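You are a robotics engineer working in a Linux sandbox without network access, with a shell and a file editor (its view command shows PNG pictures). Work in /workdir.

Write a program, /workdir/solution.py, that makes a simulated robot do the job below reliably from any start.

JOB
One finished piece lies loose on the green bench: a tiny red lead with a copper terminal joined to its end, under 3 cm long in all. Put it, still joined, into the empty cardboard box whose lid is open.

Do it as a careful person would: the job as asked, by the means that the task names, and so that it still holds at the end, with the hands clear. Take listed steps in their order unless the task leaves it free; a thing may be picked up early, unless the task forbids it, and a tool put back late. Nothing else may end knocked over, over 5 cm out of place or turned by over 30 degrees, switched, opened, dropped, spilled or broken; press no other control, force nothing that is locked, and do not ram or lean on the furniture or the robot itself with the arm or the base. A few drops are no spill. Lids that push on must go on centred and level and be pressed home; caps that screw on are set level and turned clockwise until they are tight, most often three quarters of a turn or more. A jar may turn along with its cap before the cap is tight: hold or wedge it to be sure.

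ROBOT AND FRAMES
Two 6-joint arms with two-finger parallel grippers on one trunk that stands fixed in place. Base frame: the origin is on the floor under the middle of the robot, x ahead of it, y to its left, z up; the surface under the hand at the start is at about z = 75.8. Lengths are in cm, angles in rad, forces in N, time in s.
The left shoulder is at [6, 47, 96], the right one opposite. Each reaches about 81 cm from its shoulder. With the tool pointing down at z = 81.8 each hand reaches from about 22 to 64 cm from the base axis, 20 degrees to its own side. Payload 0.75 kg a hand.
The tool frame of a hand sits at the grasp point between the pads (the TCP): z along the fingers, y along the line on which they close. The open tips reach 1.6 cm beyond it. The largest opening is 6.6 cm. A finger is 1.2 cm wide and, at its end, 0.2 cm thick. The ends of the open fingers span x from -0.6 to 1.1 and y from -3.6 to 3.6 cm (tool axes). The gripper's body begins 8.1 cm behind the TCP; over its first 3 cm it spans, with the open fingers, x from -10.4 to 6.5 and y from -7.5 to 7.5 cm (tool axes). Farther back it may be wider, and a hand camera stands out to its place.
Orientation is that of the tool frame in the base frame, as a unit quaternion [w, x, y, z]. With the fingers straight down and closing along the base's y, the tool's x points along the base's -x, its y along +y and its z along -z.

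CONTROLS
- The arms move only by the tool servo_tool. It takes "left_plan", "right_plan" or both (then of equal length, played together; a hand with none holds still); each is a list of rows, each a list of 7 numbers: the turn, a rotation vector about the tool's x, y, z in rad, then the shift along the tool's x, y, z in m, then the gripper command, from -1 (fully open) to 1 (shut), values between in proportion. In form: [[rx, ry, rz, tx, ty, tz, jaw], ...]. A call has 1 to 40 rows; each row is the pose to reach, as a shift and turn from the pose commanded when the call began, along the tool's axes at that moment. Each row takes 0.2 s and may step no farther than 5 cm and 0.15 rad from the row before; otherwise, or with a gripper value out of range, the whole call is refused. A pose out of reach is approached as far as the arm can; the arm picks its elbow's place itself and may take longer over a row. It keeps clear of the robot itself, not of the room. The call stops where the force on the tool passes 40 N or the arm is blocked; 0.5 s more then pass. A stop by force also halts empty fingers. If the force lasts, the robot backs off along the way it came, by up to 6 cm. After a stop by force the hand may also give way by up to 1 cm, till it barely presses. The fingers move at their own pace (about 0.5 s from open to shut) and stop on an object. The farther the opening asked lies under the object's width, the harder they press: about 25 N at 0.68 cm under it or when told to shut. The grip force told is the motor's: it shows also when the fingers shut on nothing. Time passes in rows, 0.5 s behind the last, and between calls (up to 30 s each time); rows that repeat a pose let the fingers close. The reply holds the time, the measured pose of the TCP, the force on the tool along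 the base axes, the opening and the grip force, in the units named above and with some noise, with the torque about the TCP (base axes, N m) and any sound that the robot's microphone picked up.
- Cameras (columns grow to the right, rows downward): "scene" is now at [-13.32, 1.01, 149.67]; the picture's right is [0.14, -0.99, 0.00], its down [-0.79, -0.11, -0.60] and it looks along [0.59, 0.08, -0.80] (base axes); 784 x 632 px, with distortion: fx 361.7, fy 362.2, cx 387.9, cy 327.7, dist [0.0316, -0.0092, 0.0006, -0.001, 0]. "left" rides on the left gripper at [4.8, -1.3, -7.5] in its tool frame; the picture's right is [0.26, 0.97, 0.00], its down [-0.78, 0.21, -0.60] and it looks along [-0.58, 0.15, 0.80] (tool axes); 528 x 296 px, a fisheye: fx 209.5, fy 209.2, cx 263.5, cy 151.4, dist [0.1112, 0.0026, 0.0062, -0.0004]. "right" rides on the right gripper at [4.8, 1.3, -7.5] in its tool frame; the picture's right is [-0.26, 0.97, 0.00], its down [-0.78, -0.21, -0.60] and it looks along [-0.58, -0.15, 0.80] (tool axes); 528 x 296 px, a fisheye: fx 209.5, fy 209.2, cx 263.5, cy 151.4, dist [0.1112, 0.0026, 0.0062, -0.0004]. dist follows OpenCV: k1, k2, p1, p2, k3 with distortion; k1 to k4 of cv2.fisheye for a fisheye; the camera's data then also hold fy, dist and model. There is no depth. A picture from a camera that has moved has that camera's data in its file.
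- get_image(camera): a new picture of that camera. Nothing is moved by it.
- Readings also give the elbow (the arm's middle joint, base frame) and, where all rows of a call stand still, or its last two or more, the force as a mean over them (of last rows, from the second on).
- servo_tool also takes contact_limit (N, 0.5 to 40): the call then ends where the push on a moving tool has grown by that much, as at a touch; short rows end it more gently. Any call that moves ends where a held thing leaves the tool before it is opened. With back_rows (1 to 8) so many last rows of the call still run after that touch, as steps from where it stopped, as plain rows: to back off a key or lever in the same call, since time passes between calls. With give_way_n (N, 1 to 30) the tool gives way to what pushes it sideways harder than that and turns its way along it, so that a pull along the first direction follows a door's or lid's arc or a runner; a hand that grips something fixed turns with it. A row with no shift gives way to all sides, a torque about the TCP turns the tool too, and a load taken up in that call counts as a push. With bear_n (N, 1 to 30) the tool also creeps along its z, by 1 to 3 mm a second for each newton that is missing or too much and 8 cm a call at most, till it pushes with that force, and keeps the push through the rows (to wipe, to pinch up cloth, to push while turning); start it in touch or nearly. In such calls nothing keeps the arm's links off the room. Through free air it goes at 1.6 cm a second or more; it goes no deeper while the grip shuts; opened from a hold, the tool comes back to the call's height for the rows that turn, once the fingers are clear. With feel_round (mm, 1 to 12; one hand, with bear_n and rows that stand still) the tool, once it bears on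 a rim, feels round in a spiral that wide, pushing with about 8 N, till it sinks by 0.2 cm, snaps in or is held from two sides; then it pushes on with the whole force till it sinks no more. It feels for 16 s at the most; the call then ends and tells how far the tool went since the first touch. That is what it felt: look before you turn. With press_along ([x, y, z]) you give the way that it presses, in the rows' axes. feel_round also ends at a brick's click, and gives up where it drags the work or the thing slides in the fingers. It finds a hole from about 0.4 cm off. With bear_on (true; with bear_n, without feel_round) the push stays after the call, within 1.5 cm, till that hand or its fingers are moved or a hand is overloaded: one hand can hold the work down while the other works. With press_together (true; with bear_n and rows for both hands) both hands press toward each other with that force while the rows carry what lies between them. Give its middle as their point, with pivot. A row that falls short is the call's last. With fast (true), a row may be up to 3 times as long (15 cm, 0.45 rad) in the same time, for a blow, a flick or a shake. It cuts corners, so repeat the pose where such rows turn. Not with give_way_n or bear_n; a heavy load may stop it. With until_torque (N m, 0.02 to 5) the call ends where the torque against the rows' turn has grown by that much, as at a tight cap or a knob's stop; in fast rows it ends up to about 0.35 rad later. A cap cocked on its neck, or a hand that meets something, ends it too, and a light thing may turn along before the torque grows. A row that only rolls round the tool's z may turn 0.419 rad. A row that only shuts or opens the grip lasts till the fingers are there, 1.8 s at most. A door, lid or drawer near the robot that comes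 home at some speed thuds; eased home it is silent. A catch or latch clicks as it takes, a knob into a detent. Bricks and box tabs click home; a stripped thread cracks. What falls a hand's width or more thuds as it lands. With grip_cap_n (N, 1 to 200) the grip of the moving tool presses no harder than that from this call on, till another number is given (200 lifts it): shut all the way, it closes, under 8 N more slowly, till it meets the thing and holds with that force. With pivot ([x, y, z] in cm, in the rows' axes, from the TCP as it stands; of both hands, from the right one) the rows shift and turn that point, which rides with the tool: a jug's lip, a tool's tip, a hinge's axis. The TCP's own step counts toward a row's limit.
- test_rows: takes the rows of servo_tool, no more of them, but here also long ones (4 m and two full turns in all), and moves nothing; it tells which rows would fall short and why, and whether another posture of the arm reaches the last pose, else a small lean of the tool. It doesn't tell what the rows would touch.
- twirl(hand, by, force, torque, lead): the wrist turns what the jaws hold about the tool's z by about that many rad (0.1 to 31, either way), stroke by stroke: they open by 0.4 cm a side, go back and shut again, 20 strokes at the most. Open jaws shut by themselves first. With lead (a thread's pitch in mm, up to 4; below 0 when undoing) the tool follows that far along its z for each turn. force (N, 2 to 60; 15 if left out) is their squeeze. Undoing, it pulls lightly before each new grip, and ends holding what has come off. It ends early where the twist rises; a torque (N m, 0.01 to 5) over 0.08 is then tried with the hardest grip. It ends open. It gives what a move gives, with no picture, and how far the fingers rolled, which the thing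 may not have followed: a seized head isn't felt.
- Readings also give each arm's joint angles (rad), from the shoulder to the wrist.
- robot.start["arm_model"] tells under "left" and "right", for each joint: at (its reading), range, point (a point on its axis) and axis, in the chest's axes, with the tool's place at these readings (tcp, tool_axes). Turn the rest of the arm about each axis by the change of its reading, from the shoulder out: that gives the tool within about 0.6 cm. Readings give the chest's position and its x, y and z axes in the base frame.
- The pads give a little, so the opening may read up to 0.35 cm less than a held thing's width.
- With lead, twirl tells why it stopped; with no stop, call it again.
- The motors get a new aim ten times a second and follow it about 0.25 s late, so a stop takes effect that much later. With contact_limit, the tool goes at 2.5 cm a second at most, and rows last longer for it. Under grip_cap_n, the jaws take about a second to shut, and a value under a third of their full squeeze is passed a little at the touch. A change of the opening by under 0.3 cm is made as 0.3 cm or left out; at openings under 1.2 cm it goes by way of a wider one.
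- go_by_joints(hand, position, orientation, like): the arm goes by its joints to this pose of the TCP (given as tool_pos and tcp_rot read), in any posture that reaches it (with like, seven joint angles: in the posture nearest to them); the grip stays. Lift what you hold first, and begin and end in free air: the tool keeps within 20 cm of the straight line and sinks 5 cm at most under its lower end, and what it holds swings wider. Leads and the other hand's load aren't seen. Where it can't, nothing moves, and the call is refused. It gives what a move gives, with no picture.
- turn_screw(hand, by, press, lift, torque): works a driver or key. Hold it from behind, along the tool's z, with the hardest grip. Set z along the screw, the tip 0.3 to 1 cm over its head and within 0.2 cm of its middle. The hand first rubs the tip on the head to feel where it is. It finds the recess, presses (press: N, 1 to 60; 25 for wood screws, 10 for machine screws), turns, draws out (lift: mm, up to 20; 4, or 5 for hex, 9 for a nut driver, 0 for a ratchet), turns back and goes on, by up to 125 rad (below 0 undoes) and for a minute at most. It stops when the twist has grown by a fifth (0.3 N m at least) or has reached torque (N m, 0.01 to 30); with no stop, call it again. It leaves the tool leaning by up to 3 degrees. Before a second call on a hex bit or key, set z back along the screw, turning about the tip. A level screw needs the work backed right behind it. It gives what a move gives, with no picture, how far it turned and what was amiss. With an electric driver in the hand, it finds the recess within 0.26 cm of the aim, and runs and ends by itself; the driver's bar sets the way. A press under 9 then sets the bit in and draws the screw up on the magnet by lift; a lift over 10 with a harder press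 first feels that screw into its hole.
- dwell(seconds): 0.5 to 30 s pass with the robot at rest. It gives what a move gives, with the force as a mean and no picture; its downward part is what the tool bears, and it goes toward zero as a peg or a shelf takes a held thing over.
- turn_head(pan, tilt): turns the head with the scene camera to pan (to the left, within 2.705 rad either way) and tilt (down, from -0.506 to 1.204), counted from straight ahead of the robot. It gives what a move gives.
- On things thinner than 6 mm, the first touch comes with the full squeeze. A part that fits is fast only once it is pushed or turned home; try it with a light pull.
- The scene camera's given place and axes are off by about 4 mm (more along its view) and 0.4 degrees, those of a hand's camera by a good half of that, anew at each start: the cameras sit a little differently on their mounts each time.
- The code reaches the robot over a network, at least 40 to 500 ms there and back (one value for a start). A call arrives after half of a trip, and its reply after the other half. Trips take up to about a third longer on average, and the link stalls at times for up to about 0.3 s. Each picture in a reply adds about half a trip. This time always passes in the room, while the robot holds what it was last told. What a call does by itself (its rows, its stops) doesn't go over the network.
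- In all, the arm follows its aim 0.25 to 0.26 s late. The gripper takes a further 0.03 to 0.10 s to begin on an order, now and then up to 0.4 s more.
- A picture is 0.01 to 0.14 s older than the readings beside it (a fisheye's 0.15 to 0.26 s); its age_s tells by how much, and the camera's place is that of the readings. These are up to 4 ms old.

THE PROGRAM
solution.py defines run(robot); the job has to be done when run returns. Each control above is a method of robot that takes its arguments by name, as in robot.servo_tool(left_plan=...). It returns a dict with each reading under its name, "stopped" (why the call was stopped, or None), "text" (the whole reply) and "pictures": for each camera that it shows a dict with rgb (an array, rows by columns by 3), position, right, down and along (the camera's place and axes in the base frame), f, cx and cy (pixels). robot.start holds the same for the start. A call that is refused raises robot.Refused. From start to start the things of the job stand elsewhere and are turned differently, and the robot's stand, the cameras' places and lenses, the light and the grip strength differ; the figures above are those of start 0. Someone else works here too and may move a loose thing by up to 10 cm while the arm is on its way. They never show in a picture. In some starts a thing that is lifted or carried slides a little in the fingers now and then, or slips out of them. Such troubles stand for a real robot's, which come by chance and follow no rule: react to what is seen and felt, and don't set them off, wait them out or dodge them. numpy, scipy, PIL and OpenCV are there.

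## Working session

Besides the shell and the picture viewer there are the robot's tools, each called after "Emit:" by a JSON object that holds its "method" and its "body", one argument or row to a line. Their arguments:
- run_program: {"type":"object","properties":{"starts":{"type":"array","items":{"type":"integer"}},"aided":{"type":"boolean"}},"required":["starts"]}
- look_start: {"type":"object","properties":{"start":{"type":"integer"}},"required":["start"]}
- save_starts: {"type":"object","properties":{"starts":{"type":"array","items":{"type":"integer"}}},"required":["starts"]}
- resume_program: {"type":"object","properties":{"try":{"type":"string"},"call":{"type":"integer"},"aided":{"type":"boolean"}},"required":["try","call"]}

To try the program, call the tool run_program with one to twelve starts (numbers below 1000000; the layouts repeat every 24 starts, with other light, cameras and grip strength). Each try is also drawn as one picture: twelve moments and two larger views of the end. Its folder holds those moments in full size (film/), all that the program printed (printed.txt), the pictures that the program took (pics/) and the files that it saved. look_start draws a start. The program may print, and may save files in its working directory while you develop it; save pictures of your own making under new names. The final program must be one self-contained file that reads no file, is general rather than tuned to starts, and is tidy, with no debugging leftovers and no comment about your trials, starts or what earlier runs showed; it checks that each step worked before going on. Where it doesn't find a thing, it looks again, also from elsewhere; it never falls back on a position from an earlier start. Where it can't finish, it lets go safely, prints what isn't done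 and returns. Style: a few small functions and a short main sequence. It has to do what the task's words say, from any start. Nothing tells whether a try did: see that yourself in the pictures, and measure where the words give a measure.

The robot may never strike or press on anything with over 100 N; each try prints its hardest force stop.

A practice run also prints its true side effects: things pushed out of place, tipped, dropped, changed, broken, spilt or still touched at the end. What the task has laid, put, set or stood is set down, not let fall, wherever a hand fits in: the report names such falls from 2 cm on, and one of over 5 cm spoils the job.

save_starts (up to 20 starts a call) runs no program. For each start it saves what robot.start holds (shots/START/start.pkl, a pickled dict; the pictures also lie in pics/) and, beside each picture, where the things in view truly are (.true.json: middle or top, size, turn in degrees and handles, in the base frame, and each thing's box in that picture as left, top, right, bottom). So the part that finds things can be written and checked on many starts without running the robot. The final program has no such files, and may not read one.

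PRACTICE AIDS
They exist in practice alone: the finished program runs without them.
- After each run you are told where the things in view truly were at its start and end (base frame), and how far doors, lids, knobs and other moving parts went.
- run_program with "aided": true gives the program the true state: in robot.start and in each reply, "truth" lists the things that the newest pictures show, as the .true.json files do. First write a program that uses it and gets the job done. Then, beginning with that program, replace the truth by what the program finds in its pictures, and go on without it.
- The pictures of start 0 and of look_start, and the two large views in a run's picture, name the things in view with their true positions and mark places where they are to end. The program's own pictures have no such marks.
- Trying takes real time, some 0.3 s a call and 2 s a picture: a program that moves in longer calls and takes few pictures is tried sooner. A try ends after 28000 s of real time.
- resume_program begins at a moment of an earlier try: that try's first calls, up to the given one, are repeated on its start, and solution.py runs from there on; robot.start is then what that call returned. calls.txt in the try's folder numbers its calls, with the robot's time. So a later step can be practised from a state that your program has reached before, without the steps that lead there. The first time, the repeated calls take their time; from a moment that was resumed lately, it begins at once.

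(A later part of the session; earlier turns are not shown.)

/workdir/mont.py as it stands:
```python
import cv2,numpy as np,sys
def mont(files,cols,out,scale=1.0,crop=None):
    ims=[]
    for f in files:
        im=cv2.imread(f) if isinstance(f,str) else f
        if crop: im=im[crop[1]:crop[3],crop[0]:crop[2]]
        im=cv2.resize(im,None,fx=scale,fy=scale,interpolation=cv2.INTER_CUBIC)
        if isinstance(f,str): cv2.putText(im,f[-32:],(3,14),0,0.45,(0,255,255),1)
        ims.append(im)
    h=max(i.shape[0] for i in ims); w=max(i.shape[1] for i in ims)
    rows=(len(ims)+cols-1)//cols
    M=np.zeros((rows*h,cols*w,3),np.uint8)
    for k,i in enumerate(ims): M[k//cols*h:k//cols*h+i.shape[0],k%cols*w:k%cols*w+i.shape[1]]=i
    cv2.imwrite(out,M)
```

```bash
cd /workdir && wc core.py && cat core.py
```

```text
  776  4499 34881 core.py
"""Pick the tiny lead with its terminal off the green bench and set it down in the open box.

Lengths are in cm, angles in rad, and places in the base frame unless stated otherwise.
A hand pose is six numbers: the middle of the fingertips (3), the hand's yaw, and its lean
(a rotation vector about the base's x and y).
"""
from collections import namedtuple
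from itertools import product

import cv2
import numpy as np
from scipy.optimize import least_squares
from scipy.spatial.transform import Rotation

BENCH_Z = 76.0
PIECE_Z = BENCH_Z + 0.2
CARRY_Z = BENCH_Z + 17.0
# Along the piece from the middle of its red sleeve: the place for the fingertips, and the terminal's end.
GRIP_AT, TERMINAL_END = -0.3, 1.7
LEAST_RED = 0.045  # how much the sleeve must stand out from the bench
WORK_MIDDLE, WORK_RADIUS = (42.0, 0.0), 40.0
HEAD_POSES = ((0.0, 0.95), (0.3, 0.8), (-0.3, 1.05))

# The box in its own frame: origin under its middle, y towards the hinge of the lid.
HALF_WIDTH, HALF_LENGTH, FLOOR, RIM = 4.5, 7.5, 0.4, 6.5
HINGE = np.array([0.0, HALF_LENGTH, RIM])
LID_AXES = Rotation.from_euler("x", 30, degrees=True).as_matrix()
LID_LENGTH, FLAP = 15.0, 1.4

SHOULDERS = {"left": np.array([6.0, 47.0, 96.0]), "right": np.array([6.0, -47.0, 96.0])}
TIP = np.array([0.38, 0.0, 1.6])  # middle of the fingertips in the tool frame
TIP_TO_WRIST, EASY_REACH, FULL_REACH = 21.6, 57.0, 59.5
MAX_ROLL, MAX_LEAN, SHOULDER_SLACK = 2.5, 0.6, 0.04
GRASP_GAP, RELEASE_GAP, FULL_GAP = 2.0, 1.3, 6.6
TOUCH_N, GRIP_N = 4.0, 8.0
# Rail, cameras and wrist of the hand: least x, greatest x, half width in y, distance behind the tips.
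HAND_BLOCKS = ((-2.6, 2.0, 7.5, 8.6), (0.0, 6.4, 2.2, 8.5), (-11.3, 0.0, 2.6, 9.9), (-3.7, 3.3, 3.5, 9.5))
# How far a hand may truly be turned (3) and shifted (3) from its readings.
HAND_SPREAD = np.array([0.05, 0.05, 0.05, 0.8, 0.8, 0.4])
FULL_DOUBT = np.diag(HAND_SPREAD ** 2)
# Planning costs: of passing the piece to the other arm, and of a pose that is too bad to try.
RELAY_COST, HOPELESS = 4.0, 14.0

Box = namedtuple("Box", "x y yaw")
Piece = namedtuple("Piece", "place yaw")  # the middle of the red lead, and the way from there to the terminal


# ---------------------------------------------------------------- geometry

def turn(vector):
    return Rotation.from_rotvec(vector).as_matrix()


def yaw_turn(angle):
    return turn([0.0, 0.0, angle])


def length(vectors):
    return np.linalg.norm(vectors, axis=-1)


def unit(vectors):
    return vectors / length(vectors)[..., None]


def bearing(vectors):
    return np.arctan2(vectors[..., 1], vectors[..., 0])


def wrap(angle, period=2 * np.pi):
    return (angle + period / 2) % period - period / 2


def lattice(*values):
    return np.array(list(product(*values)), float)


def grid(xs, ys, z):
    return np.stack(np.broadcast_arrays(xs[:, None], ys, z), -1)


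def from_box(box, points):
    return np.asarray(points) @ yaw_turn(box.yaw).T + [box.x, box.y, BENCH_Z]


def to_box(box, points):
    return (np.asarray(points) - [box.x, box.y, BENCH_Z]) @ yaw_turn(box.yaw)


def from_lid(points):
    return points @ LID_AXES.T + HINGE


def hand_axes(poses):
    lean, yaw = poses[..., [4, 5, 5]] * [1, 1, 0], poses[..., [3, 3, 3]] * [0, 0, 1]
    return turn(lean) @ turn(yaw) @ np.diag([-1.0, 1.0, -1.0])


def jaw(gap):
    return 1 - 2 * gap / FULL_GAP


def estimate(misfit, mean, doubt, tolerances=(None,)):
    """Least squares with a prior: value, covariance, surprise. Ever narrower tolerances shed outliers."""
    weights = np.linalg.cholesky(np.linalg.inv(doubt)).T

    def errors(change, tolerance):
        miss = misfit(mean + change)
        return np.r_[miss if tolerance is None else 0.5 * miss / np.hypot(miss, tolerance), weights @ change]

    change = np.zeros(len(mean))
    for tolerance in tolerances:
        fit = least_squares(errors, change, x_scale=np.sqrt(np.diag(doubt)), args=(tolerance,), max_nfev=25)
        change = fit.x
    return mean + change, np.linalg.inv(fit.jac.T @ fit.jac), 2 * fit.cost


# ---------------------------------------------------------------- cameras

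def picture(robot, camera):
    return robot.get_image(camera=camera)["pictures"][camera]


def view_axes(pic):
    return np.array([pic["right"], pic["down"], pic["along"]])


def sight_line(pic, points):
    """Directions to points in the camera's own axes."""
    return unit((points - pic["position"]) @ view_axes(pic).T)


def sample(pic, image, points):
    """Values of an image of this camera at a two-dimensional array of points; zero out of view."""
    x, y, z = np.moveaxis(sight_line(pic, points), -1, 0)
    k, side = pic["dist"], np.hypot(x, y) + 1e-9
    angle = np.minimum(np.arctan2(side, z), 1.5)
    if pic["model"] == "fisheye":
        radius = angle * np.polyval([*k[3::-1], 1.0], angle ** 2)
    else:
        radius = np.tan(angle) * np.polyval([k[4], k[1], k[0], 1.0], np.tan(angle) ** 2)
    pixels = pic["cx"] + pic["f"] * radius * x / side, pic["cy"] + pic["fy"] * radius * y / side
    return cv2.remap(image, *np.float32(np.where(angle < 1.05, pixels, -1e4)), cv2.INTER_LINEAR)


def rays(pic, pixels):
    lens = np.array([[pic["f"], 0, pic["cx"]], [0, pic["fy"], pic["cy"]], [0, 0, 1]])
    undistort = cv2.fisheye.undistortPoints if pic["model"] == "fisheye" else cv2.undistortPoints
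    flat = undistort(np.float64(pixels).reshape(-1, 1, 2), lens, np.float64(pic["dist"])).reshape(-1, 2)
    return unit(np.c_[flat, np.ones(len(flat))] @ view_axes(pic))


def top_view(pic, middle, radius, step):
    """A round part of the picture laid flat on the bench, and the place of each of its pixels."""
    ticks = np.arange(-radius - 1, radius + 1, step)
    places = grid(middle[0] + ticks, middle[1] + ticks, PIECE_Z)
    inside = np.hypot(ticks[:, None], ticks) < radius
    return np.float32(sample(pic, pic["rgb"], places) * inside[..., None]), places


def hsv(rgb):
    return cv2.split(cv2.cvtColor(np.float32(rgb) / 255, cv2.COLOR_RGB2HSV))


def is_bench(rgb):
    hue, sat, val = hsv(rgb)
    return (hue > 110) & (hue < 180) & (sat > 0.2) & (val > 0.14)


def is_card(rgb):
    hue, sat, val = hsv(rgb)
    return ((hue > 35) & (hue < 85) & (sat > 0.2) & (val > 0.35)) | ((val > 0.9) & (sat <= 0.2))


def square(size):
    return np.ones((size, size), np.uint8)


def blur(image, sigma):
    return cv2.GaussianBlur(image, (0, 0), sigma)


# ---------------------------------------------------------------- seeing the box

def box_guesses(pic):
    """Rough poses that put card over the body and the open lid, and bench around the foot."""
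    rgb = blur(pic["rgb"], 0.8)
    card, bench = np.float32(is_card(rgb)), np.float32(is_bench(rgb))
    across, along = np.linspace(-3.9, 3.9, 3), np.linspace(-6.9, 6.9, 5)
    tests = ((0.5, card - bench, lattice(across, along, [0.5, RIM])),
             (0.4, card - bench, from_lid(lattice(across, np.linspace(2, LID_LENGTH - 0.6, 5), [0]))),
             (0.3, bench, np.r_[lattice([-6.5, 6.5], along, [0]), lattice(across, [-9.5], [0])]))
    ticks = np.arange(-WORK_RADIUS, WORK_RADIUS)
    middles = lattice(WORK_MIDDLE[0] + ticks, WORK_MIDDLE[1] + ticks, [BENCH_Z])
    middles = middles[sample(pic, card, middles[:, None] + [0, 0, RIM])[:, 0] > 0.5]
    guesses = []
    for yaw in np.radians(np.arange(0, 360, 7.5)) if len(middles) else []:
        scores = sum(weight * sample(pic, image, middles[:, None] + points @ yaw_turn(yaw).T).mean(1)
                     for weight, image, points in tests)
        guesses.append((scores.max(), Box(*middles[scores.argmax(), :2], yaw)))
    return [box for score, box in sorted(guesses, reverse=True)[:8] if score > 0.65]


def card_border(pic):
    """Rays through the pixels that are halfway up a step from bench to card."""
    rgb = blur(pic["rgb"], 0.8)
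    red = np.float32(rgb[..., 0])
    level = red - (cv2.dilate(red, square(7)) + cv2.erode(red, square(7))) / 2
    near_both = np.all([cv2.dilate(cv2.erode(np.uint8(mask), square(3)), square(9))
                        for mask in (is_card(rgb), is_bench(rgb))], 0)
    pixels = []
    for right, down in ((1, 0), (0, 1)):
        beside = np.roll(level, (-down, -right), (0, 1))
        rows, cols = np.nonzero((near_both & (level * beside < 0))[:-1, :-1])
        share = level[rows, cols] / (level - beside)[rows, cols]
        pixels.extend(np.c_[cols + right * share, rows + down * share])
    return rays(pic, pixels[::2]) if pixels else np.zeros((0, 3))


def outline_misses(box, eye, directions):
    """The angle by which each ray from the eye passes outside the box and its lid (inside: below zero)."""
    sides = [-HALF_WIDTH, HALF_WIDTH]
    misses = []
    for part in (lattice(sides, [-HALF_LENGTH, HALF_LENGTH], [0, RIM]),
                 from_lid(lattice(sides, [0, LID_LENGTH], [0])),
                 from_lid(lattice(sides, [LID_LENGTH], [0, FLAP]))):
        corners = unit(from_box(box, part) - eye)
        normals = unit(np.cross(corners[:, None], corners)[~np.eye(len(corners), dtype=bool)])
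        outline = normals[(normals @ corners.T).max(1) < 1e-9]
        misses.append((directions @ outline.T).max(1))
    return np.min(misses, 0)


def find_box(pic, last=None):
    """The open box in a picture, or None. The pose in which it was last seen is one more guess."""
    border, pixel = card_border(pic), 1 / pic["f"]

    def misses(values):
        return outline_misses(Box(*values[:3]), pic["position"] + [0, 0, values[3]], border)

    best, best_match = None, 40
    for guess in ([last] if last else []) + box_guesses(pic):
        values, _, _ = estimate(misses, np.r_[guess, 0], np.diag([2, 2, 0.1, 0.4]) ** 2, (4 * pixel, 1.5 * pixel))
        match = np.sum(np.abs(misses(values)) < 1.5 * pixel)
        if match > best_match:
            best, best_match = Box(*values[:3]), match
    return best


# ---------------------------------------------------------------- seeing the piece

def stand_out(top, bench, step):
    """How much warmer and how much redder than the bench around it each pixel of a top view is."""
    share = blur(np.float32(bench), 0.8 / step)
    ground = blur(top * bench[..., None], 0.8 / step) / (share[..., None] + 1e-3)
    excess = blur(top - ground, 0.08 / step) / (ground[..., 1:2] + 20)
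    # Red is measured off the plane of the bench's colour and the greys, so shade and glints don't count.
    return excess[..., 0] * (share > 0.3), np.sum(excess * unit(np.cross(ground + [0, 1, 0], [1, 1, 1])), -1)


def sliver(points):
    """Width, length and direction (either way round) of a patch of points."""
    spreads, axes = np.linalg.eigh(np.cov(points[:, :2].T))
    return *np.sqrt(12 * np.abs(spreads)), axes[:, 1]


def find_piece(pic, middle=WORK_MIDDLE, radius=WORK_RADIUS, step=0.1):
    """The likeliest sliver with a red part that lies alone on the bench near middle, or None."""
    top, places = top_view(pic, middle, radius, step)
    bench = is_bench(top)
    warm, red = stand_out(top, bench, step)
    blobs = np.uint8(warm > np.maximum(0.12, 0.3 * cv2.dilate(warm, square(int(0.8 / step)))))
    blobs = cv2.morphologyEx(blobs, cv2.MORPH_CLOSE, square(int(0.15 / step) * 2 + 1))
    _, labels, stats, _ = cv2.connectedComponentsWithStats(blobs)
    best, best_score = None, LEAST_RED
    for label in np.nonzero(np.abs(stats[:, cv2.CC_STAT_AREA] * step ** 2 - 1.5) < 1.2)[0]:
        blob = labels == label
        points, redness = places[blob], red[blob]
        width, size, axis = sliver(points)
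        distance = cv2.distanceTransform(np.uint8(~blob), cv2.DIST_L2, 3) * step
        score = redness.max() * bench[(distance > 0.4) & (distance < 0.9)].mean() ** 4
        if 1.4 < size < 3.3 and width < 1.1 and score > best_score:
            lead = points[redness > 0.5 * redness.max()].mean(0)
            best, best_score = Piece(lead, bearing(axis * (axis @ (points.mean(0) - lead)[:2]))), score
    return best


def follow_piece(pic, piece, step=0.04):
    """The piece by its red sleeve alone, for views in which the fingers crowd it. None if it has gone."""
    top, places = top_view(pic, piece.place, 2.5, step)
    _, red = stand_out(top, is_bench(top), step)
    _, labels = cv2.connectedComponents(np.uint8(red > 0.6 * red.max()))
    sleeve = places[labels == labels.flat[red.argmax()]]
    if red.max() < LEAST_RED or not 0.1 < len(sleeve) * step ** 2 < 1.0:
        return None
    return Piece(sleeve.mean(0), piece.yaw + wrap(bearing(sliver(sleeve)[2]) - piece.yaw, np.pi))


def shows_piece_inside(pic, box):
    """Whether a red spot lies on the part of the box's floor that the picture shows."""
    floor = grid(np.arange(-HALF_WIDTH, HALF_WIDTH, 0.1), np.arange(-HALF_LENGTH, HALF_LENGTH, 0.1), FLOOR)
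    eye = to_box(box, pic["position"])
    at_rim = floor + (eye - floor) * (RIM - FLOOR) / (eye[2] - FLOOR)
    in_view = np.all(np.abs(at_rim[..., :2]) < [HALF_WIDTH - 0.8, HALF_LENGTH - 0.8], -1)
    top = blur(sample(pic, pic["rgb"], from_box(box, floor)), 0.8)
    (hue, sat, _), (card_hue, card_sat, card_val) = hsv(top), hsv(cv2.medianBlur(top, 13))
    card = cv2.erode(np.uint8((card_hue > 20) & (card_hue < 85) & (card_sat > 0.3) & (card_val > 0.2)), square(7))
    return np.sum(in_view & (card > 0) & (sat > 0.3) & (wrap(card_hue - hue, 360) > 6)) >= 8


def fingertip_shift(pic, tip, axes, gap):
    """How far (tool frame) the dark fingertips show from their due place in the picture of their own camera."""
    corner, runs = np.array([0.5, gap / 2, 0.0]), np.linspace(0.2, 0.8, 5)[:, None]
    outline = np.r_[corner + runs * [-1, 0, 0], corner + runs * [-0.4, 1, 0]]
    outward = np.repeat([[0, -0.08, 0], [0.08, 0, 0]], len(runs), 0)
    ticks = np.arange(-0.8, 0.8, 0.025)
    shifts, light = lattice(ticks, ticks, [0]), np.log(np.float32(pic["rgb"][..., 1]) + 10)
    beside, within = (sample(pic, light, tip + (shifts[:, None] + np.r_[points, points * [1, -1, 1]]) @ axes.T)
                      for points in (outline + outward, outline - outward))
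    contrast = np.tanh((beside - within) / 0.4).mean(1)
    return shifts[contrast.argmax()] * (contrast.max() > 0.2)


# ---------------------------------------------------------------- one arm

class Arm:
    """An arm, with a running estimate of how far its hand truly is from where it is read."""

    def __init__(self, robot, side):
        self.robot, self.side = robot, side
        self.readings, self.sounds = robot.start, []
        self.error, self.doubt = np.zeros(6), FULL_DOUBT
        self.camera_shift = np.zeros(3)  # of the hand's camera on its mount, in the tool frame
        self.gap = FULL_GAP
        self.overhang = np.zeros(3)  # from the fingertips to the held terminal's end, in the tool frame

    def reading(self, name):
        return self.readings[f"{self.side}_{name}"]

    def read_hand(self):
        """The fingertips' middle and the tool's axes, as the motors tell them."""
        axes = Rotation.from_quat(np.roll(self.reading("tcp_rot"), -1)).as_matrix()
< truncated lines 345-443 >
...t of the piece. The piece as seen, or None if it isn't there."""
        raw = picture(self.robot, self.side)
        pic = self.corrected(raw, self.error)
        seen = follow_piece(pic, piece) if self.pose()[2] < BENCH_Z + 5 else find_piece(pic, piece.place, 7, 0.04)
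        if not seen or abs(wrap(seen.yaw - piece.yaw, np.pi)) > 0.35:
            return None
        sight = sight_line(pic, seen.place)
        for _ in range(2):
            if self.learn(lambda error: (sight_line(self.corrected(raw, error), piece.place) - sight) / 0.008):
                return Piece(piece.place, seen.yaw)
            self.doubt = FULL_DOUBT
        return None

    def align_to_box(self, box):
        """Correct the hand's pose by the outline of the box. False if it isn't where it should be."""
        raw = picture(self.robot, self.side)
        border, pixel = card_border(raw), 1 / raw["f"]

        def misses(error):
            return outline_misses(box, self.corrected(raw, error)["position"], border @ turn(error[:3]).T)

        border = border[np.abs(misses(self.error)) < 0.2]
        error, doubt, _ = estimate(misses, self.error, self.doubt, np.array([16, 8, 4, 2]) * pixel)
        matched = np.abs(misses(error)) < 2.5 * pixel
        if matched.sum() < max(50, 0.5 * len(border)) or np.any(np.abs(error) > 4 * HAND_SPREAD):
            return False
        self.error, self.doubt = error, doubt
        return True


# ---------------------------------------------------------------- planning

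def box_shell(box):
    """Points on the walls and the lid of the box."""
    across, along = np.linspace(-HALF_WIDTH, HALF_WIDTH, 10), np.linspace(-HALF_LENGTH, HALF_LENGTH, 16)
    heights, up_lid = [2.5, 4.5, RIM], np.linspace(1, LID_LENGTH, 15)
    walls = np.r_[lattice(across[[0, -1]], along, heights), lattice(across, along[[0, -1]], heights)]
    lid = np.r_[lattice(across[::3], up_lid, [0]), lattice(across, [LID_LENGTH], [0, FLAP])]
    return from_box(box, np.r_[walls, from_lid(lid)])


def clearance(poses, gap, points, overhang=(0.0, 0.0, 0.0)):
    """Room between the points and the hand, with what it holds, as it comes in along its fingers to each pose."""
    x, y, z = np.moveaxis(np.float32((points - poses[:, None, :3]) @ hand_axes(poses)), -1, 0)
    y, taper = np.abs(y), 0.4 * np.clip(-z, 0, 6.2)
    parts = [(np.abs(x) - 0.6 - taper, y - gap / 2 - 0.25 - taper, z),
             (np.abs(x - overhang[0] / 2) - abs(overhang[0]) / 2, y - 0.4, z - max(overhang[2], 0))]
    parts += [(np.maximum(low - x, x - high), y - half, 1.3 * (z + behind)) for low, high, half, behind in HAND_BLOCKS]
    room = [np.linalg.norm(np.maximum(part, 0), axis=0) + np.minimum(np.max(part, 0), 0) for part in parts]
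    return np.min(room, axis=(0, 2))


def crowding(room, wanted):
    return 1.5 * np.maximum(wanted - room, 0) ** 2 / wanted + 4 * np.maximum(0.7 - room, 0)


def strain(arm, poses):
    """The cost of stretching, rolling and leaning the arm to each pose."""
    wrist = arm.wrist(poses)
    excess = (length(wrist) - FULL_REACH, 10 * (np.abs(poses[:, 3] - bearing(wrist)) - MAX_ROLL),
              20 * (length(poses[:, 4:]) - MAX_LEAN))
    return 8 * np.maximum(excess, 0).sum(0) + 0.2 * np.maximum(length(wrist) - EASY_REACH, 0) ** 2


def best_pose(arm, low, high, cost):
    """The cheapest pose between two places that the arm can take, and its cost, by a narrowing search."""
    yaw_now, ahead, groups = arm.pose()[3], bearing(low - SHOULDERS[arm.side]), np.arange(10)
    low, high = np.r_[low, ahead - MAX_ROLL, -MAX_LEAN, -MAX_LEAN], np.r_[high, ahead + MAX_ROLL, MAX_LEAN, MAX_LEAN]
    random = np.random.default_rng(0)
    poses = random.uniform(low, high, (len(groups), 150, 6))
    poses[..., 3] = np.linspace(low[3], high[3], len(groups))[:, None]
    for scatter in np.geomspace(0.12, 0.003, 30):
        flat = poses.reshape(-1, 6)
        costs = (cost(flat) + strain(arm, flat) + 0.12 * np.abs(flat[:, 3] - yaw_now)).reshape(len(groups), -1)
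        best = poses[groups, costs.argmin(1)]
        poses = np.clip(best[:, None] + scatter * (high - low) * random.normal(size=(len(groups), 40, 6)), low, high)
        poses[:, 0] = best
    return best[costs.min(1).argmin()], costs.min()


def along_piece(piece, distance):
    return np.r_[piece.place[:2], BENCH_Z] + distance * yaw_turn(piece.yaw)[:, 0]


def plan_grasp(arm, piece, box):
    """Pose and cost for taking the piece by the free half of its sleeve, which puts no load on the joint."""
    shell, spot = box_shell(box), along_piece(piece, GRIP_AT)

    def cost(poses):
        askew, lean, axes = wrap(poses[:, 3] - piece.yaw, np.pi), length(poses[:, 4:]), hand_axes(poses)
        # The corners of the tips that lie over the sleeve have to be the lowest, or they ride over it.
        raised = np.maximum(axes[:, :, 2] @ yaw_turn(piece.yaw)[:, 0] + 0.09, 0)
        return (crowding(clearance(poses, GRASP_GAP, shell), 3.0) + 10 * askew ** 2 + 2 * lean + 8 * lean ** 2
                + 10 * raised + 40 * raised ** 2 + 50 * axes[:, 2, 1] ** 2)

    return best_pose(arm, spot, spot, cost)


def plan_release(arm, box):
    """Pose and cost for letting go on the floor of the box, or as low over it as the hand fits."""
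    shell, lowest, overhang = box_shell(box), FLOOR + 0.4, arm.overhang * arm.holds()

    def cost(poses):
        tip, end = to_box(box, poses[:, :3]), to_box(box, poses[:, :3] + hand_axes(poses) @ overhang)
        stray = np.maximum(np.abs([tip, end])[..., :2] - [HALF_WIDTH - 2.2, HALF_LENGTH - 2.5], 0).sum((0, 2))
        # The terminal must not be the first to meet the floor: that would bend the joint.
        droop = np.maximum(lowest + 0.3 - end[:, 2], 0) * arm.holds()
        fall, lean = tip[:, 2] - lowest, length(poses[:, 4:])
        return (crowding(clearance(poses, RELEASE_GAP, shell, overhang), 2.0) + 10 * (stray + droop)
                + 1.5 * fall + 0.5 * fall ** 2 + lean + 2 * lean ** 2 + 0.05 * length((tip + end)[:, :2] / 2))

    middle = from_box(box, [0, 0, lowest])
    return best_pose(arm, middle - [5, 5, 0], middle + [5, 5, 3], cost)


def choose_arms(arms, piece, box):
    """The arm that picks the piece up and the arm that can put it in the box; None if there are none."""
    grasps, releases = [plan_grasp(arm, piece, box)[1] for arm in arms], [plan_release(arm, box)[1] for arm in arms]
    costs = np.add.outer(grasps, releases) + RELAY_COST * (1 - np.eye(2))
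    picker, packer = np.unravel_index(costs.argmin(), costs.shape)
    return (arms[picker], arms[packer]) if max(grasps[picker], releases[packer]) < HOPELESS else None


def free_spot(pic, box):
    """A bare place on the bench, away from the box, that both arms reach as easily as may be."""
    top, places = top_view(pic, WORK_MIDDLE, WORK_RADIUS, 1.0)
    bare = cv2.distanceTransform(np.uint8(is_bench(top)), cv2.DIST_L2, 3)
    off_box = length(places[:, :, None, :2] - box_shell(box)[:, :2]).min(-1)
    stretch = np.max([length(places - shoulder) for shoulder in SHOULDERS.values()], 0)
    cost = stretch - 10 * np.minimum(bare, 4.5) - 2 * np.minimum(off_box, 8)
    return places.reshape(-1, 3)[cost.argmin()]


# ---------------------------------------------------------------- steps

def withdraw(arm, z=CARRY_Z):
    """Draw the hand back along its fingers to about this height. False if it stays lower."""
    pose = arm.pose()
    for _ in range(3):
        if arm.pose()[2] < z - 1.5 and arm.unload():
            arm.move(arm.at_height(pose, z), step=1.3)
    return arm.pose()[2] >= z - 1.5


def park(arm):
    """Take the hand up and to its own side, out of the scene camera's way."""
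    home = np.array([23.0, 0.87 * SHOULDERS[arm.side][1], BENCH_Z + 30, 0, 0, 0])
    if not arm.holds():
        arm.gap = GRASP_GAP
    for _ in range(3):
        if length(arm.pose()[:3] - home[:3]) > 6 and withdraw(arm):
            arm.move(home, step=4.0, rest=0)


def survey(robot, box):
    """The box and the piece on the bench as the head sees them; None for what it doesn't."""
    seen = piece = None
    for pan, tilt in HEAD_POSES:
        robot.turn_head(pan=pan, tilt=tilt)
        pic = picture(robot, "scene")
        seen, piece = find_box(pic, box) or seen, find_piece(pic) or piece
        if seen and piece:
            break
    return seen, piece


def search_by_hand(arms, find):
    """Look down on the bench from many places, till find sees its thing in a picture."""
    for arm in arms:
        arm.gap = FULL_GAP
        for x in (28.0, 40.0, 52.0):
            lookout = np.array([x, 0.3 * SHOULDERS[arm.side][1], BENCH_Z + 24, 0, 0, 0])
            arm.move(arm.at_height(lookout, lookout[2], EASY_REACH))
            found = find(arm.look())
            if found:
                break
        park(arm)
        if found:
            return found
    return None


def still_there(robot, piece, box):
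    """False if the head sees the piece or the box in a new place."""
    pic = picture(robot, "scene")
    piece_now, box_now = find_piece(pic, piece.place, 14) or piece, find_box(pic, box) or box
    return length(piece_now.place - piece.place) < 1 and length(box_shell(box_now) - box_shell(box)).max() < 2


def touch_bench(arm, aim):
    """Rest the fingertips lightly on the bench and take the hand's height from that. False if that fails."""
    if not arm.move(arm.at_height(aim, arm.pose()[2]), rest=10, bear_n=TOUCH_N):
        return False
    slope = np.abs(hand_axes(arm.pose())[2])
    offset = BENCH_Z + 0.5 * slope[0] + arm.gap / 2 * slope[1] - arm.read_hand()[0][2]
    return arm.learn(lambda error: (error[5:] - offset) / 0.1)


def close_in(arm, piece, grasp):
    """From above, rest the fingertips on the bench at either side of the sleeve. The piece as seen, or None."""
    aim = grasp.copy()
    for attempt in range(8):
        if not (withdraw(arm, BENCH_Z + 3) and arm.settle(aim, 3.0, 0.5)):
            return None
        arm.align_to_fingers()
        seen = (arm.align_to_piece(piece) and arm.settle(aim, 1.0, 0.25) and arm.align_to_piece(piece)
                and touch_bench(arm, aim) and follow_piece(arm.look(), piece))
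        if not seen:
            return None
        miss = (along_piece(seen, GRIP_AT) - arm.pose()[:3]) * [1, 1, 0]
        if np.all(np.abs(miss @ yaw_turn(seen.yaw))[:2] < np.array([0.17, 0.35]) + 0.02 * attempt):
            return seen
        aim[:3] += 0.7 * miss
    return None


def grip(arm, piece):
    """Shut the fingers by stages, so that they straighten the piece before they squeeze it."""
    arm.overhang = (TERMINAL_END - GRIP_AT) * yaw_turn(piece.yaw)[:, 0] @ hand_axes(arm.pose()) * [1, 0, 1]
    for gap in (1.3, 0.88, 0.46, 0, 0):
        arm.set_fingers(gap)
    return arm.holds()


def pick(arm, piece, box):
    """Come down on the piece by sight, grip it and lift it. False if that didn't work."""
    arm.gap = GRASP_GAP
    for height in (CARRY_Z - BENCH_Z, 11.0, 7.5):
        grasp, _ = plan_grasp(arm, piece, box)
        piece = arm.settle(grasp, height, 1.0) and still_there(arm.robot, piece, box) and arm.align_to_piece(piece)
        if not piece:
            return False
    piece = close_in(arm, piece, grasp)
    return bool(piece) and grip(arm, piece) and withdraw(arm) and arm.holds()


def let_go(arm, pose):
    """Lower the piece to a pose and open the fingers there. False if it didn't get that low."""
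    if not arm.settle(pose, pose[2] - BENCH_Z + 2, 0.4):
        return False
    for _ in range(3):
        if arm.pose()[2] > pose[2] + 0.3:
            arm.move(arm.at_height(pose, pose[2]), step=0.7)
    if not arm.holds() or arm.pose()[2] > pose[2] + 1.0:
        return False
    arm.set_fingers(RELEASE_GAP)
    return True


def hover_over_box(arm, box):
    """Bring the hand over the box by sight. The pose for letting go, or None if that didn't work."""
    for height, within in ((CARRY_Z - BENCH_Z, 1.5), (RIM + 6, 0.8)):
        release, _ = plan_release(arm, box)
        if not (arm.settle(release, height, within) and arm.align_to_box(box)):
            return None
    return release


def put_in_box(arm, box):
    """Set the held piece down in the box. False if the fingers didn't open there."""
    release = hover_over_box(arm, box)
    return (release is not None and arm.settle(release, RIM + 1.5, 0.4) and arm.align_to_box(box)
            and arm.settle(release, RIM - 1, 0.4) and let_go(arm, release))


def put_on_bench(arm, box):
    """Set the held piece down where either arm can take it up again."""
    park(arm)
    spot = Piece(free_spot(picture(arm.robot, "scene"), box), 0.0)
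    pose, _ = plan_grasp(arm, spot, box)
    for _ in range(2):
        if arm.holds() and arm.settle(pose, CARRY_Z - BENCH_Z, 1.5):
            let_go(arm, pose + [0, 0, 0.6, 0, 0, 0])


def deliver(arm, box):
    """Take the held piece to the box, wherever that stands by now. True if it is then seen inside."""
    for _ in range(3):
        box = find_box(picture(arm.robot, "scene"), box) or box
        if not arm.holds() or plan_release(arm, box)[1] > HOPELESS:
            break
        if put_in_box(arm, box):
            return seen_in_box(arm, box, (9.0, 17.0))
        park(arm)
    return False


def seen_in_box(arm, box, heights):
    for height in heights:
        withdraw(arm, BENCH_Z + height)
        if shows_piece_inside(arm.look(), box):
            return True
    return False


def look_into_box(arms, box):
    arm = min(arms, key=lambda arm: plan_release(arm, box)[1])
    seen = hover_over_box(arm, box) is not None and seen_in_box(arm, box, (12.0, 18.0))
    park(arm)
    return seen


def pack_piece(robot, arms):
    """Do the job, starting over after each mishap. What went wrong in the end, or None."""
    box = None
    for _ in range(6):
        for arm in arms:
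            park(arm)
        box, piece = survey(robot, box)
        box = box or search_by_hand(arms, find_box)
        if not box:
            return "the open box was not found"
        if not piece and look_into_box(arms, box):
            return None
        piece = piece or search_by_hand(arms, find_piece)
        if not piece:
            return "the piece was not found"
        chosen = choose_arms(arms, piece, box)
        if not chosen:
            return "the piece or the box is out of reach"
        picker, packer = chosen
        if pick(picker, piece, box) and picker is packer and deliver(packer, box):
            return None
        if picker.holds():
            put_on_bench(picker, box)
    return "it could not be picked up and carried there"


def run(robot):
    arms = [Arm(robot, side) for side in SHOULDERS]
    problem = pack_piece(robot, arms)
    for arm in arms:
        park(arm)
    if any(arm.sounds[-1:] == ["pop"] for arm in arms):
        problem = "its terminal was heard to come off"
    print(f"Not done: the joined piece is not in the box; {problem}." if problem else "The piece lies in the box.")
```

```bash
cd /workdir && cat debug_tail.py; cat exp4_tail.py; cat v1.py; ls runs
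```

```text
# ================================================================ debug wrapper
import functools, pickle
np.set_printoptions(suppress=True, precision=2, linewidth=200)
_N = [0]; _LOG = []; _LINES = []
def _p(*a): _LINES.append(' '.join(str(x) for x in a))
def _f(v):
    if isinstance(v, Box): return 'Box(%.2f,%.2f,%.1f)' % (v.x, v.y, np.degrees(v.yaw))
    if isinstance(v, Piece): return 'Piece(%.2f,%.2f,yaw %.0f)' % (*v.place[:2], np.degrees(v.yaw))
    if isinstance(v, Arm): return v.side
    if isinstance(v, np.ndarray) and v.shape == (6,): return str(np.r_[v[:3], np.degrees(v[3:]).round(1)])
    if isinstance(v, (list, tuple)): return '[' + ', '.join(_f(x) for x in v[:5]) + ']'
    if isinstance(v, dict): return 'pic'
    if isinstance(v, float): return '%.2f' % v
    if isinstance(v, _Proxy) or callable(v): return ''
    return str(v)
_LOUD = ('pick', 'deliver', 'put_in_box', 'put_on_bench', 'survey', 'look_into_box', 'search_by_hand', 'choose_arms')
_QUIET = ('pick', 'deliver', 'put_in_box', 'choose_arms')
def _trace(f, extra=None):
    @functools.wraps(f)
    def g(*a, **k):
        r = f(*a, **k)
        _p('#%d %s(%s) -> %s %s' % (_N[0], f.__name__ + ''.join('_' + x for x in k if x.endswith('_n')), ', '.join(_f(x) for x in a), _f(r), extra(*a) if extra else ''))
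        if (f.__name__ in _LOUD and not (r and f.__name__ in _QUIET)) or (f.__name__ in ('align_to_piece', 'align_to_box', 'settle', 'still_there', 'touch_bench', 'shows_piece_inside') and not r): print(_LINES[-1][:110])
        if f.__name__ == 'shows_piece_inside': _LOG.append((_N[0], 'inside', a[0], tuple(a[1]), r))
        return r
    return g
class _Proxy:
    def __init__(s, r): s.r = r; s.start = r.start; s.Refused = r.Refused; s.last = None
    def __getattr__(s, n):
        def call(**k):
            try: r = getattr(s.r, n)(**k)
            except s.Refused as e: print('REFUSED', e); raise
            _N[0] += 1
            if r.get('truth'):
                t = [(x['name'].split()[-1], x['centre'], x.get('yaw') if x['name'] == 'packing box' else '') for x in r['truth'] if x['name'] in ('joined copper terminal', 'joined red lead', 'packing box')]
                if t != s.last: _p('      truth', t); s.last = t
            if n == 'get_image': _LOG.append((_N[0], k['camera'], r['pictures'][k['camera']], r.get('truth'), s.__dict__.get('rd')))
            elif 'time' in r: s.rd = {a: b for a, b in r.items() if a not in ('text', 'pictures', 'truth')}
            if r.get('stopped'): _p('      STOP', r['stopped'][:200]); print('#%d' % _N[0], _LINES[-1][:130])
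            snd = [l for l in r['text'].split('\n') if 'sound' in l or 'hear' in l]
            if snd: _p('      SOUND', snd); print(_LINES[-1])
            return r
        return call
_err = lambda a, *_: 'err %s %s sd %s %s' % (np.degrees(a.error[:3]).round(1), a.error[3:], np.degrees(np.sqrt(np.diag(a.doubt))[:3]).round(1), np.sqrt(np.diag(a.doubt))[3:])
Arm.move = _trace(Arm.move, lambda a, g, *_: 'off %s F %s d %.1f gap %s/%s t %s' % (_f(a.pose() - g), a.reading('force'), length(a.wrist(a.pose())), a.reading('finger_gap'), a.reading('grasp_force'), a.readings['time']))
Arm.settle = _trace(Arm.settle)
Arm.set_fingers = _trace(Arm.set_fingers, lambda a, *_: 'at %s gap %s/%s' % (_f(a.pose()), a.reading('finger_gap'), a.reading('grasp_force')))
_grip = grip
def grip(arm, piece):
    pose = arm.pose(); ax = hand_axes(pose); d = yaw_turn(piece.yaw); off = (pose[:3] - piece.place) @ d
    r = _grip(arm, piece)
    print('#%d grip %s at %.2f/%.2f skew %.0f dip %.0f side %.0f gap %.2f F %.0f' % (_N[0], arm.side, off[0], off[1], np.degrees(wrap(pose[3] - piece.yaw)), -np.degrees(ax[:, 2] @ d[:, 0]), np.degrees(ax[2, 1]), arm.reading('finger_gap'), arm.reading('grasp_force')))
    return r
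for _n in ('align_to_piece', 'align_to_box'): setattr(Arm, _n, _trace(getattr(Arm, _n), _err))
for _n in ('find_box', 'find_piece', 'follow_piece', 'plan_grasp', 'plan_release', 'shows_piece_inside', 'free_spot', 'still_there', 'let_go', 'close_in') + _LOUD:
    if _n in globals(): globals()[_n] = _trace(globals()[_n])
touch_bench = _trace(touch_bench, _err)
_run = run
def run(robot):
    try: _run(_Proxy(robot))
    finally:
        pickle.dump(_LOG, open('log.pkl', 'wb'))
        open('trace.txt', 'w').write('\n'.join(_LINES) + '\n')


# ================================================================ closing experiment
import pickle
np.set_printoptions(suppress=True, precision=2, linewidth=200)
class _Proxy:
    def __init__(s, r): s.r = r; s.start = r.start; s.Refused = r.Refused; s.sounds = []; s.truth = {}; s.touches = 0
    def __getattr__(s, n):
        def call(**k):
            r = getattr(s.r, n)(**k)
            if 'truth' in r: s.truth = {x['name'].split()[-1]: x for x in r['truth'] or []}
            if r.get('heard'): s.sounds.append(r['heard'])
            if r.get('stopped'): s.sounds.append('STOP ' + r['stopped'][30:70])
            s.touches += 'bear_n' in k
            return r
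        return call
    def take(s):
        x, s.sounds = s.sounds, []
        return ','.join(x) or '-'
    def state(s):
        return [(s.truth[n]['tilt'], s.truth[n]['yaw'], s.truth[n]['centre']) if n in s.truth else None for n in ('terminal', 'lead')]

def close_a(arm):
    arm.gap = 0; arm.servo([[0] * 6 + [jaw(g)] for g in (1.15, 0.7, 0, 0, 0)], grip_cap_n=8); arm.set_fingers(0)
def close_b(arm):
    for g in (1.15, 0.7, 0, 0): arm.set_fingers(g)
def close_c(arm):
    for g in (1.3, 0.88, 0.46, 0, 0): arm.set_fingers(g)

def run(robot):
    robot = _Proxy(robot)
    arms = [Arm(robot, side) for side in SHOULDERS]
    rng = np.random.default_rng(int(abs(robot.start['left_tool_pos'][0] * 1000 + robot.start['right_tool_pos'][1] * 100)) + SEED)
    log = []; lines = []; k = 0
    try:
      for attempt in range(5):
        for arm in arms: park(arm)
        box, piece = survey(robot, None)
        if not piece: lines.append('lost'); return
        arm = min(arms, key=lambda a: plan_grasp(a, piece, box)[1])
        arm.gap = GRASP_GAP
        for height in (17, 11.0, 7.5):
            grasp, _ = plan_grasp(arm, piece, box)
            piece = arm.settle(grasp, height, 1.0) and arm.align_to_piece(piece)
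            if not piece: lines.append('moved'); break
        while piece and k < CYCLES:
            closer, skew, dip, side = CHOOSE(rng)
            arm.gap = GRASP_GAP
            piece = find_piece(arm.look(), piece.place, 5, 0.04)
            if not piece: lines.append('unseen'); break
            grasp, _ = plan_grasp(arm, piece, box)
            dirn = yaw_turn(piece.yaw)
            trial = grasp.copy(); trial[3] += skew
            trial[4:] = dip * dirn[:2, 1] + side * dirn[:2, 0]
            if length(arm.wrist(trial)) < 58 and clearance(trial[None], 2, box_shell(box))[0] > 1.8: grasp = trial
            robot.touches = 0
            arm.settle(grasp, 4.0, 1.0)
            piece = arm.align_to_piece(piece)
            seen = piece and close_in(arm, piece, grasp)
            if not seen: lines.append('close_in failed after %d touches' % robot.touches); break
            pose = arm.pose(); ax = hand_axes(pose); off = (pose[:3] - seen.place) @ yaw_turn(seen.yaw)
            s0, st0 = robot.take(), robot.state()
            closer(arm)
            s1 = robot.take(); g, f = arm.reading('finger_gap'), arm.reading('grasp_force')
            withdraw(arm, BENCH_Z + 3)
            p2 = arm.look(); s2, st2 = robot.take(), robot.state()
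            for _ in range(2):
                if arm.pose()[2] > BENCH_Z + 0.9: arm.move(arm.at_height(pose, BENCH_Z + 0.6), step=1.0)
            arm.set_fingers(RELEASE_GAP)
            s3 = robot.take(); arm.gap = GRASP_GAP
            withdraw(arm, BENCH_Z + 5)
            bend = (st2[0][0] - st2[1][0], st2[0][1] - st2[1][1]) if all(st2) else None
            lines.append('%d %s %s n%d at %.2f/%.2f skew %.0f dip %.0f side %.0f gap %.2f F %.0f tilt0 %s tilt %s bend %s z %s |%s|%s|%s|%s' % (k, closer.__name__[-1], arm.side[0], robot.touches, off[0], off[1], np.degrees(wrap(pose[3] - piece.yaw)), -np.degrees(ax[:, 2] @ yaw_turn(seen.yaw)[:, 0]), np.degrees(ax[2, 1]), g, f, st0[1] and st0[1][0], st2[1] and st2[1][0], bend, (st2[0] or st2[1] or [0, 0, [0, 0, 0]])[2][2], s0, s1, s2, s3))
            k += 1; log.append((lines[-1], p2))
            snd = [x for x in ','.join((s0, s1, s2, s3)).replace(' ', '').split(',') if x in ('pop', 'snap')]
            if snd[-1:] == ['pop']: return
        if k == CYCLES: return
    finally:
        pickle.dump(log, open('log.pkl', 'wb')); open('lines.txt', 'w').write('\n'.join(lines) + '\n'); print(k, 'cycles')
import sys,pickle,cv2,numpy as np
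from mont import mont
def crops(run,calls,crop=(195,60,335,190),scale=2.8):
    L=pickle.load(open(f'runs/{run}/log.pkl','rb')); ims=[]
    for n,c,p,t,r in L:
        if n in calls and c in('left','right'):
            im=p['rgb'][...,::-1].copy()
            if crop: im=im[crop[1]:crop[3],crop[0]:crop[2]]
            im=cv2.resize(im,None,fx=scale,fy=scale,interpolation=cv2.INTER_CUBIC)
            im=np.uint8(255*(im/255.)**0.75)
            cv2.putText(im,f'{run} #{n}',(3,14),0,0.5,(0,255,255),1); ims.append(im)
    return ims
if __name__=='__main__':
    ims=[]
    for a in sys.argv[1:]:
        run,calls=a.split(':'); ims+=crops(run,[int(x) for x in calls.split(',')])
    mont(ims,4,'v/a.png')
003_start0
004_start0
005_start0
005_start1
005_start12
006_start0
006_start1
006_start6
007_start11
007_start2
007_start20
007_start3
007_start4
007_start6
008_start11
008_start20
008_start3
009_start0
009_start1
009_start11
009_start3
010_start0
010_start1
010_start12
010_start2
010_start4
010_start6
011_start0
011_start12
011_start13
011_start2
011_start3
011_start6
012_start3
013_start3
014_start3
015_start3
016_start3
017_start1
017_start11
017_start13
017_start3
017_start6
018_start1
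018_start11
018_start13
018_start3
018_start6
019_start1
019_start11
019_start13
019_start3
019_start6
020_start0
020_start1
020_start11
020_start16
020_start18
020_start2
020_start20
020_start23
020_start5
020_start6
020_start8
020_start9
021_start20
022_start20
023_start20
024_start20
025_start11
025_start21
025_start25
025_start31
025_start35
025_start7
```

```bash
cd /workdir && sed -n 340,448p core.py
```

```text
    def read_hand(self):
        """The fingertips' middle and the tool's axes, as the motors tell them."""
        axes = Rotation.from_quat(np.roll(self.reading("tcp_rot"), -1)).as_matrix()
        return self.reading("tool_pos") + axes @ TIP, axes

    def wrist(self, poses):
        """From the shoulder to the wrist, with the hand truly at these poses."""
        fingers = hand_axes(poses)[..., 2] @ turn(self.error[:3])
        return poses[..., :3] - self.error[3:] - TIP_TO_WRIST * fingers - SHOULDERS[self.side]

    def pose(self):
        tip, axes = self.read_hand()
        axes = turn(self.error[:3]) @ axes
        lean = Rotation.align_vectors([axes[:, 2]], [[0, 0, -1]])[0].as_rotvec()
        pose = np.r_[tip + self.error[3:], bearing(-turn(-lean) @ axes[:, 0]), lean[:2]]
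        ahead = bearing(self.wrist(pose))
        pose[3] = ahead + wrap(pose[3] - ahead)
        return pose

    def at_height(self, pose, z, reach=None):
        """The pose slid along its fingers to height z, leaning more where the reach demands it."""
        reach = reach or np.clip(length(self.wrist(pose)), EASY_REACH, FULL_REACH)
        fingers = hand_axes(pose)[:, 2]
        pose = np.r_[pose[:3] + fingers * (z - pose[2]) / fingers[2], pose[3:]]
        for _ in range(80):
            wrist = self.wrist(pose)
            if length(wrist) > reach + 0.2:
                pose[4:] += 0.01 * unit(np.cross(wrist, [0, 0, 1]))[:2]
        return pose

    def servo(self, rows, **options):
        """Play rows and listen. False if they were stopped or refused."""
        try:
            self.readings = self.robot.servo_tool(**{f"{self.side}_plan": rows}, **options)
        except self.robot.Refused:
            return False
        self.sounds += [sound for sound in self.readings.get("heard", "").split(", ") if sound in ("pop", "snap")]
        return not self.readings["stopped"]

    def move(self, goal, step=3.0, rest=1, **options):
        """Go straight to a pose and rest there for some rows. False if that didn't run to its end."""
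        start = self.pose()
        travel = max(length(goal[:3] - start[:3]), 32 * length(goal[3:] - start[3:]))
        count = int(travel / step) + 1
        if count > 24:
            return all(self.move(pose, step, rest) for pose in ((start + goal) / 2, goal))
        path = np.r_[np.linspace(start, goal, count + 1)[1:], np.tile(goal, (rest, 1))]
        tip, axes = self.read_hand()
        turns = axes.T @ turn(-self.error[:3]) @ hand_axes(path)
        shifts = (path[:, :3] - self.error[3:] - tip) @ axes + TIP - turns @ TIP
        self.doubt = self.doubt + (1 - np.exp(-travel / 80)) * (FULL_DOUBT - self.doubt)
        rows = np.c_[Rotation.from_matrix(turns).as_rotvec(), shifts / 100, np.full(len(path), jaw(self.gap))]
        return self.servo(rows.tolist(), **options)

    def set_fingers(self, gap):
        """Take the fingers gently to this opening, with the hand at rest."""
        self.gap = gap
        self.servo([[0.0] * 6 + [jaw(gap)]] * 2, grip_cap_n=GRIP_N)

    def settle(self, pose, height, within):
        """Go to this height over a pose, and correct what the soft joints leave. False if it stays far off."""
        goal = self.at_height(pose, BENCH_Z + height)
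        for _ in range(4):
            if not self.move(goal):
                return False
            off = length((self.pose() - goal) * [1, 1, 0.5, 5, 8, 8])
            if off < within:
                break
        return off < within + 0.6

    def unload(self):
        """Swing up about the shoulder by its slack. Drawn back without that, the hand first dips."""
        pose, shoulder = self.pose(), SHOULDERS[self.side]
        swing = SHOULDER_SLACK * unit(np.cross(self.wrist(pose), [0, 0, 1]))
        return self.move(np.r_[shoulder + turn(swing) @ (pose[:3] - shoulder), pose[3], pose[4:] + swing[:2]], rest=0)

    def holds(self):
        return self.gap == 0 and 0.08 < self.reading("finger_gap") < 0.6

    def corrected(self, pic, error):
        """The picture of this hand's camera, placed as it is if the hand is off by error."""
        (tip, axes), spin = self.read_hand(), turn(error[:3])
        position = tip + error[3:] + spin @ (pic["position"] + axes @ self.camera_shift - tip)
        return {**pic, "position": position, **{name: spin @ pic[name] for name in ("right", "down", "along")}}

    def look(self):
        return self.corrected(picture(self.robot, self.side), self.error)

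    def learn(self, misfit):
        """Take in a measurement of the hand's error, unless it is too surprising to be true."""
        error, doubt, surprise = estimate(misfit, self.error, self.doubt)
        if surprise < 16:
            self.error, self.doubt = error, doubt
        return surprise < 16

    def align_to_fingers(self):
        """Correct the camera's place on the hand by the sight of the open fingertips."""
        pic = picture(self.robot, self.side)
        self.camera_shift = -fingertip_shift(pic, *self.read_hand(), self.reading("finger_gap"))

    def align_to_piece(self, piece):
        """Correct the hand's pose by the sight of the piece. The piece as seen, or None if it isn't there."""
        raw = picture(self.robot, self.side)
        pic = self.corrected(raw, self.error)
        seen = follow_piece(pic, piece) if self.pose()[2] < BENCH_Z + 5 else find_piece(pic, piece.place, 7, 0.04)
        if not seen or abs(wrap(seen.yaw - piece.yaw, np.pi)) > 0.35:
            return None
        sight = sight_line(pic, seen.place)
        for _ in range(2):
```

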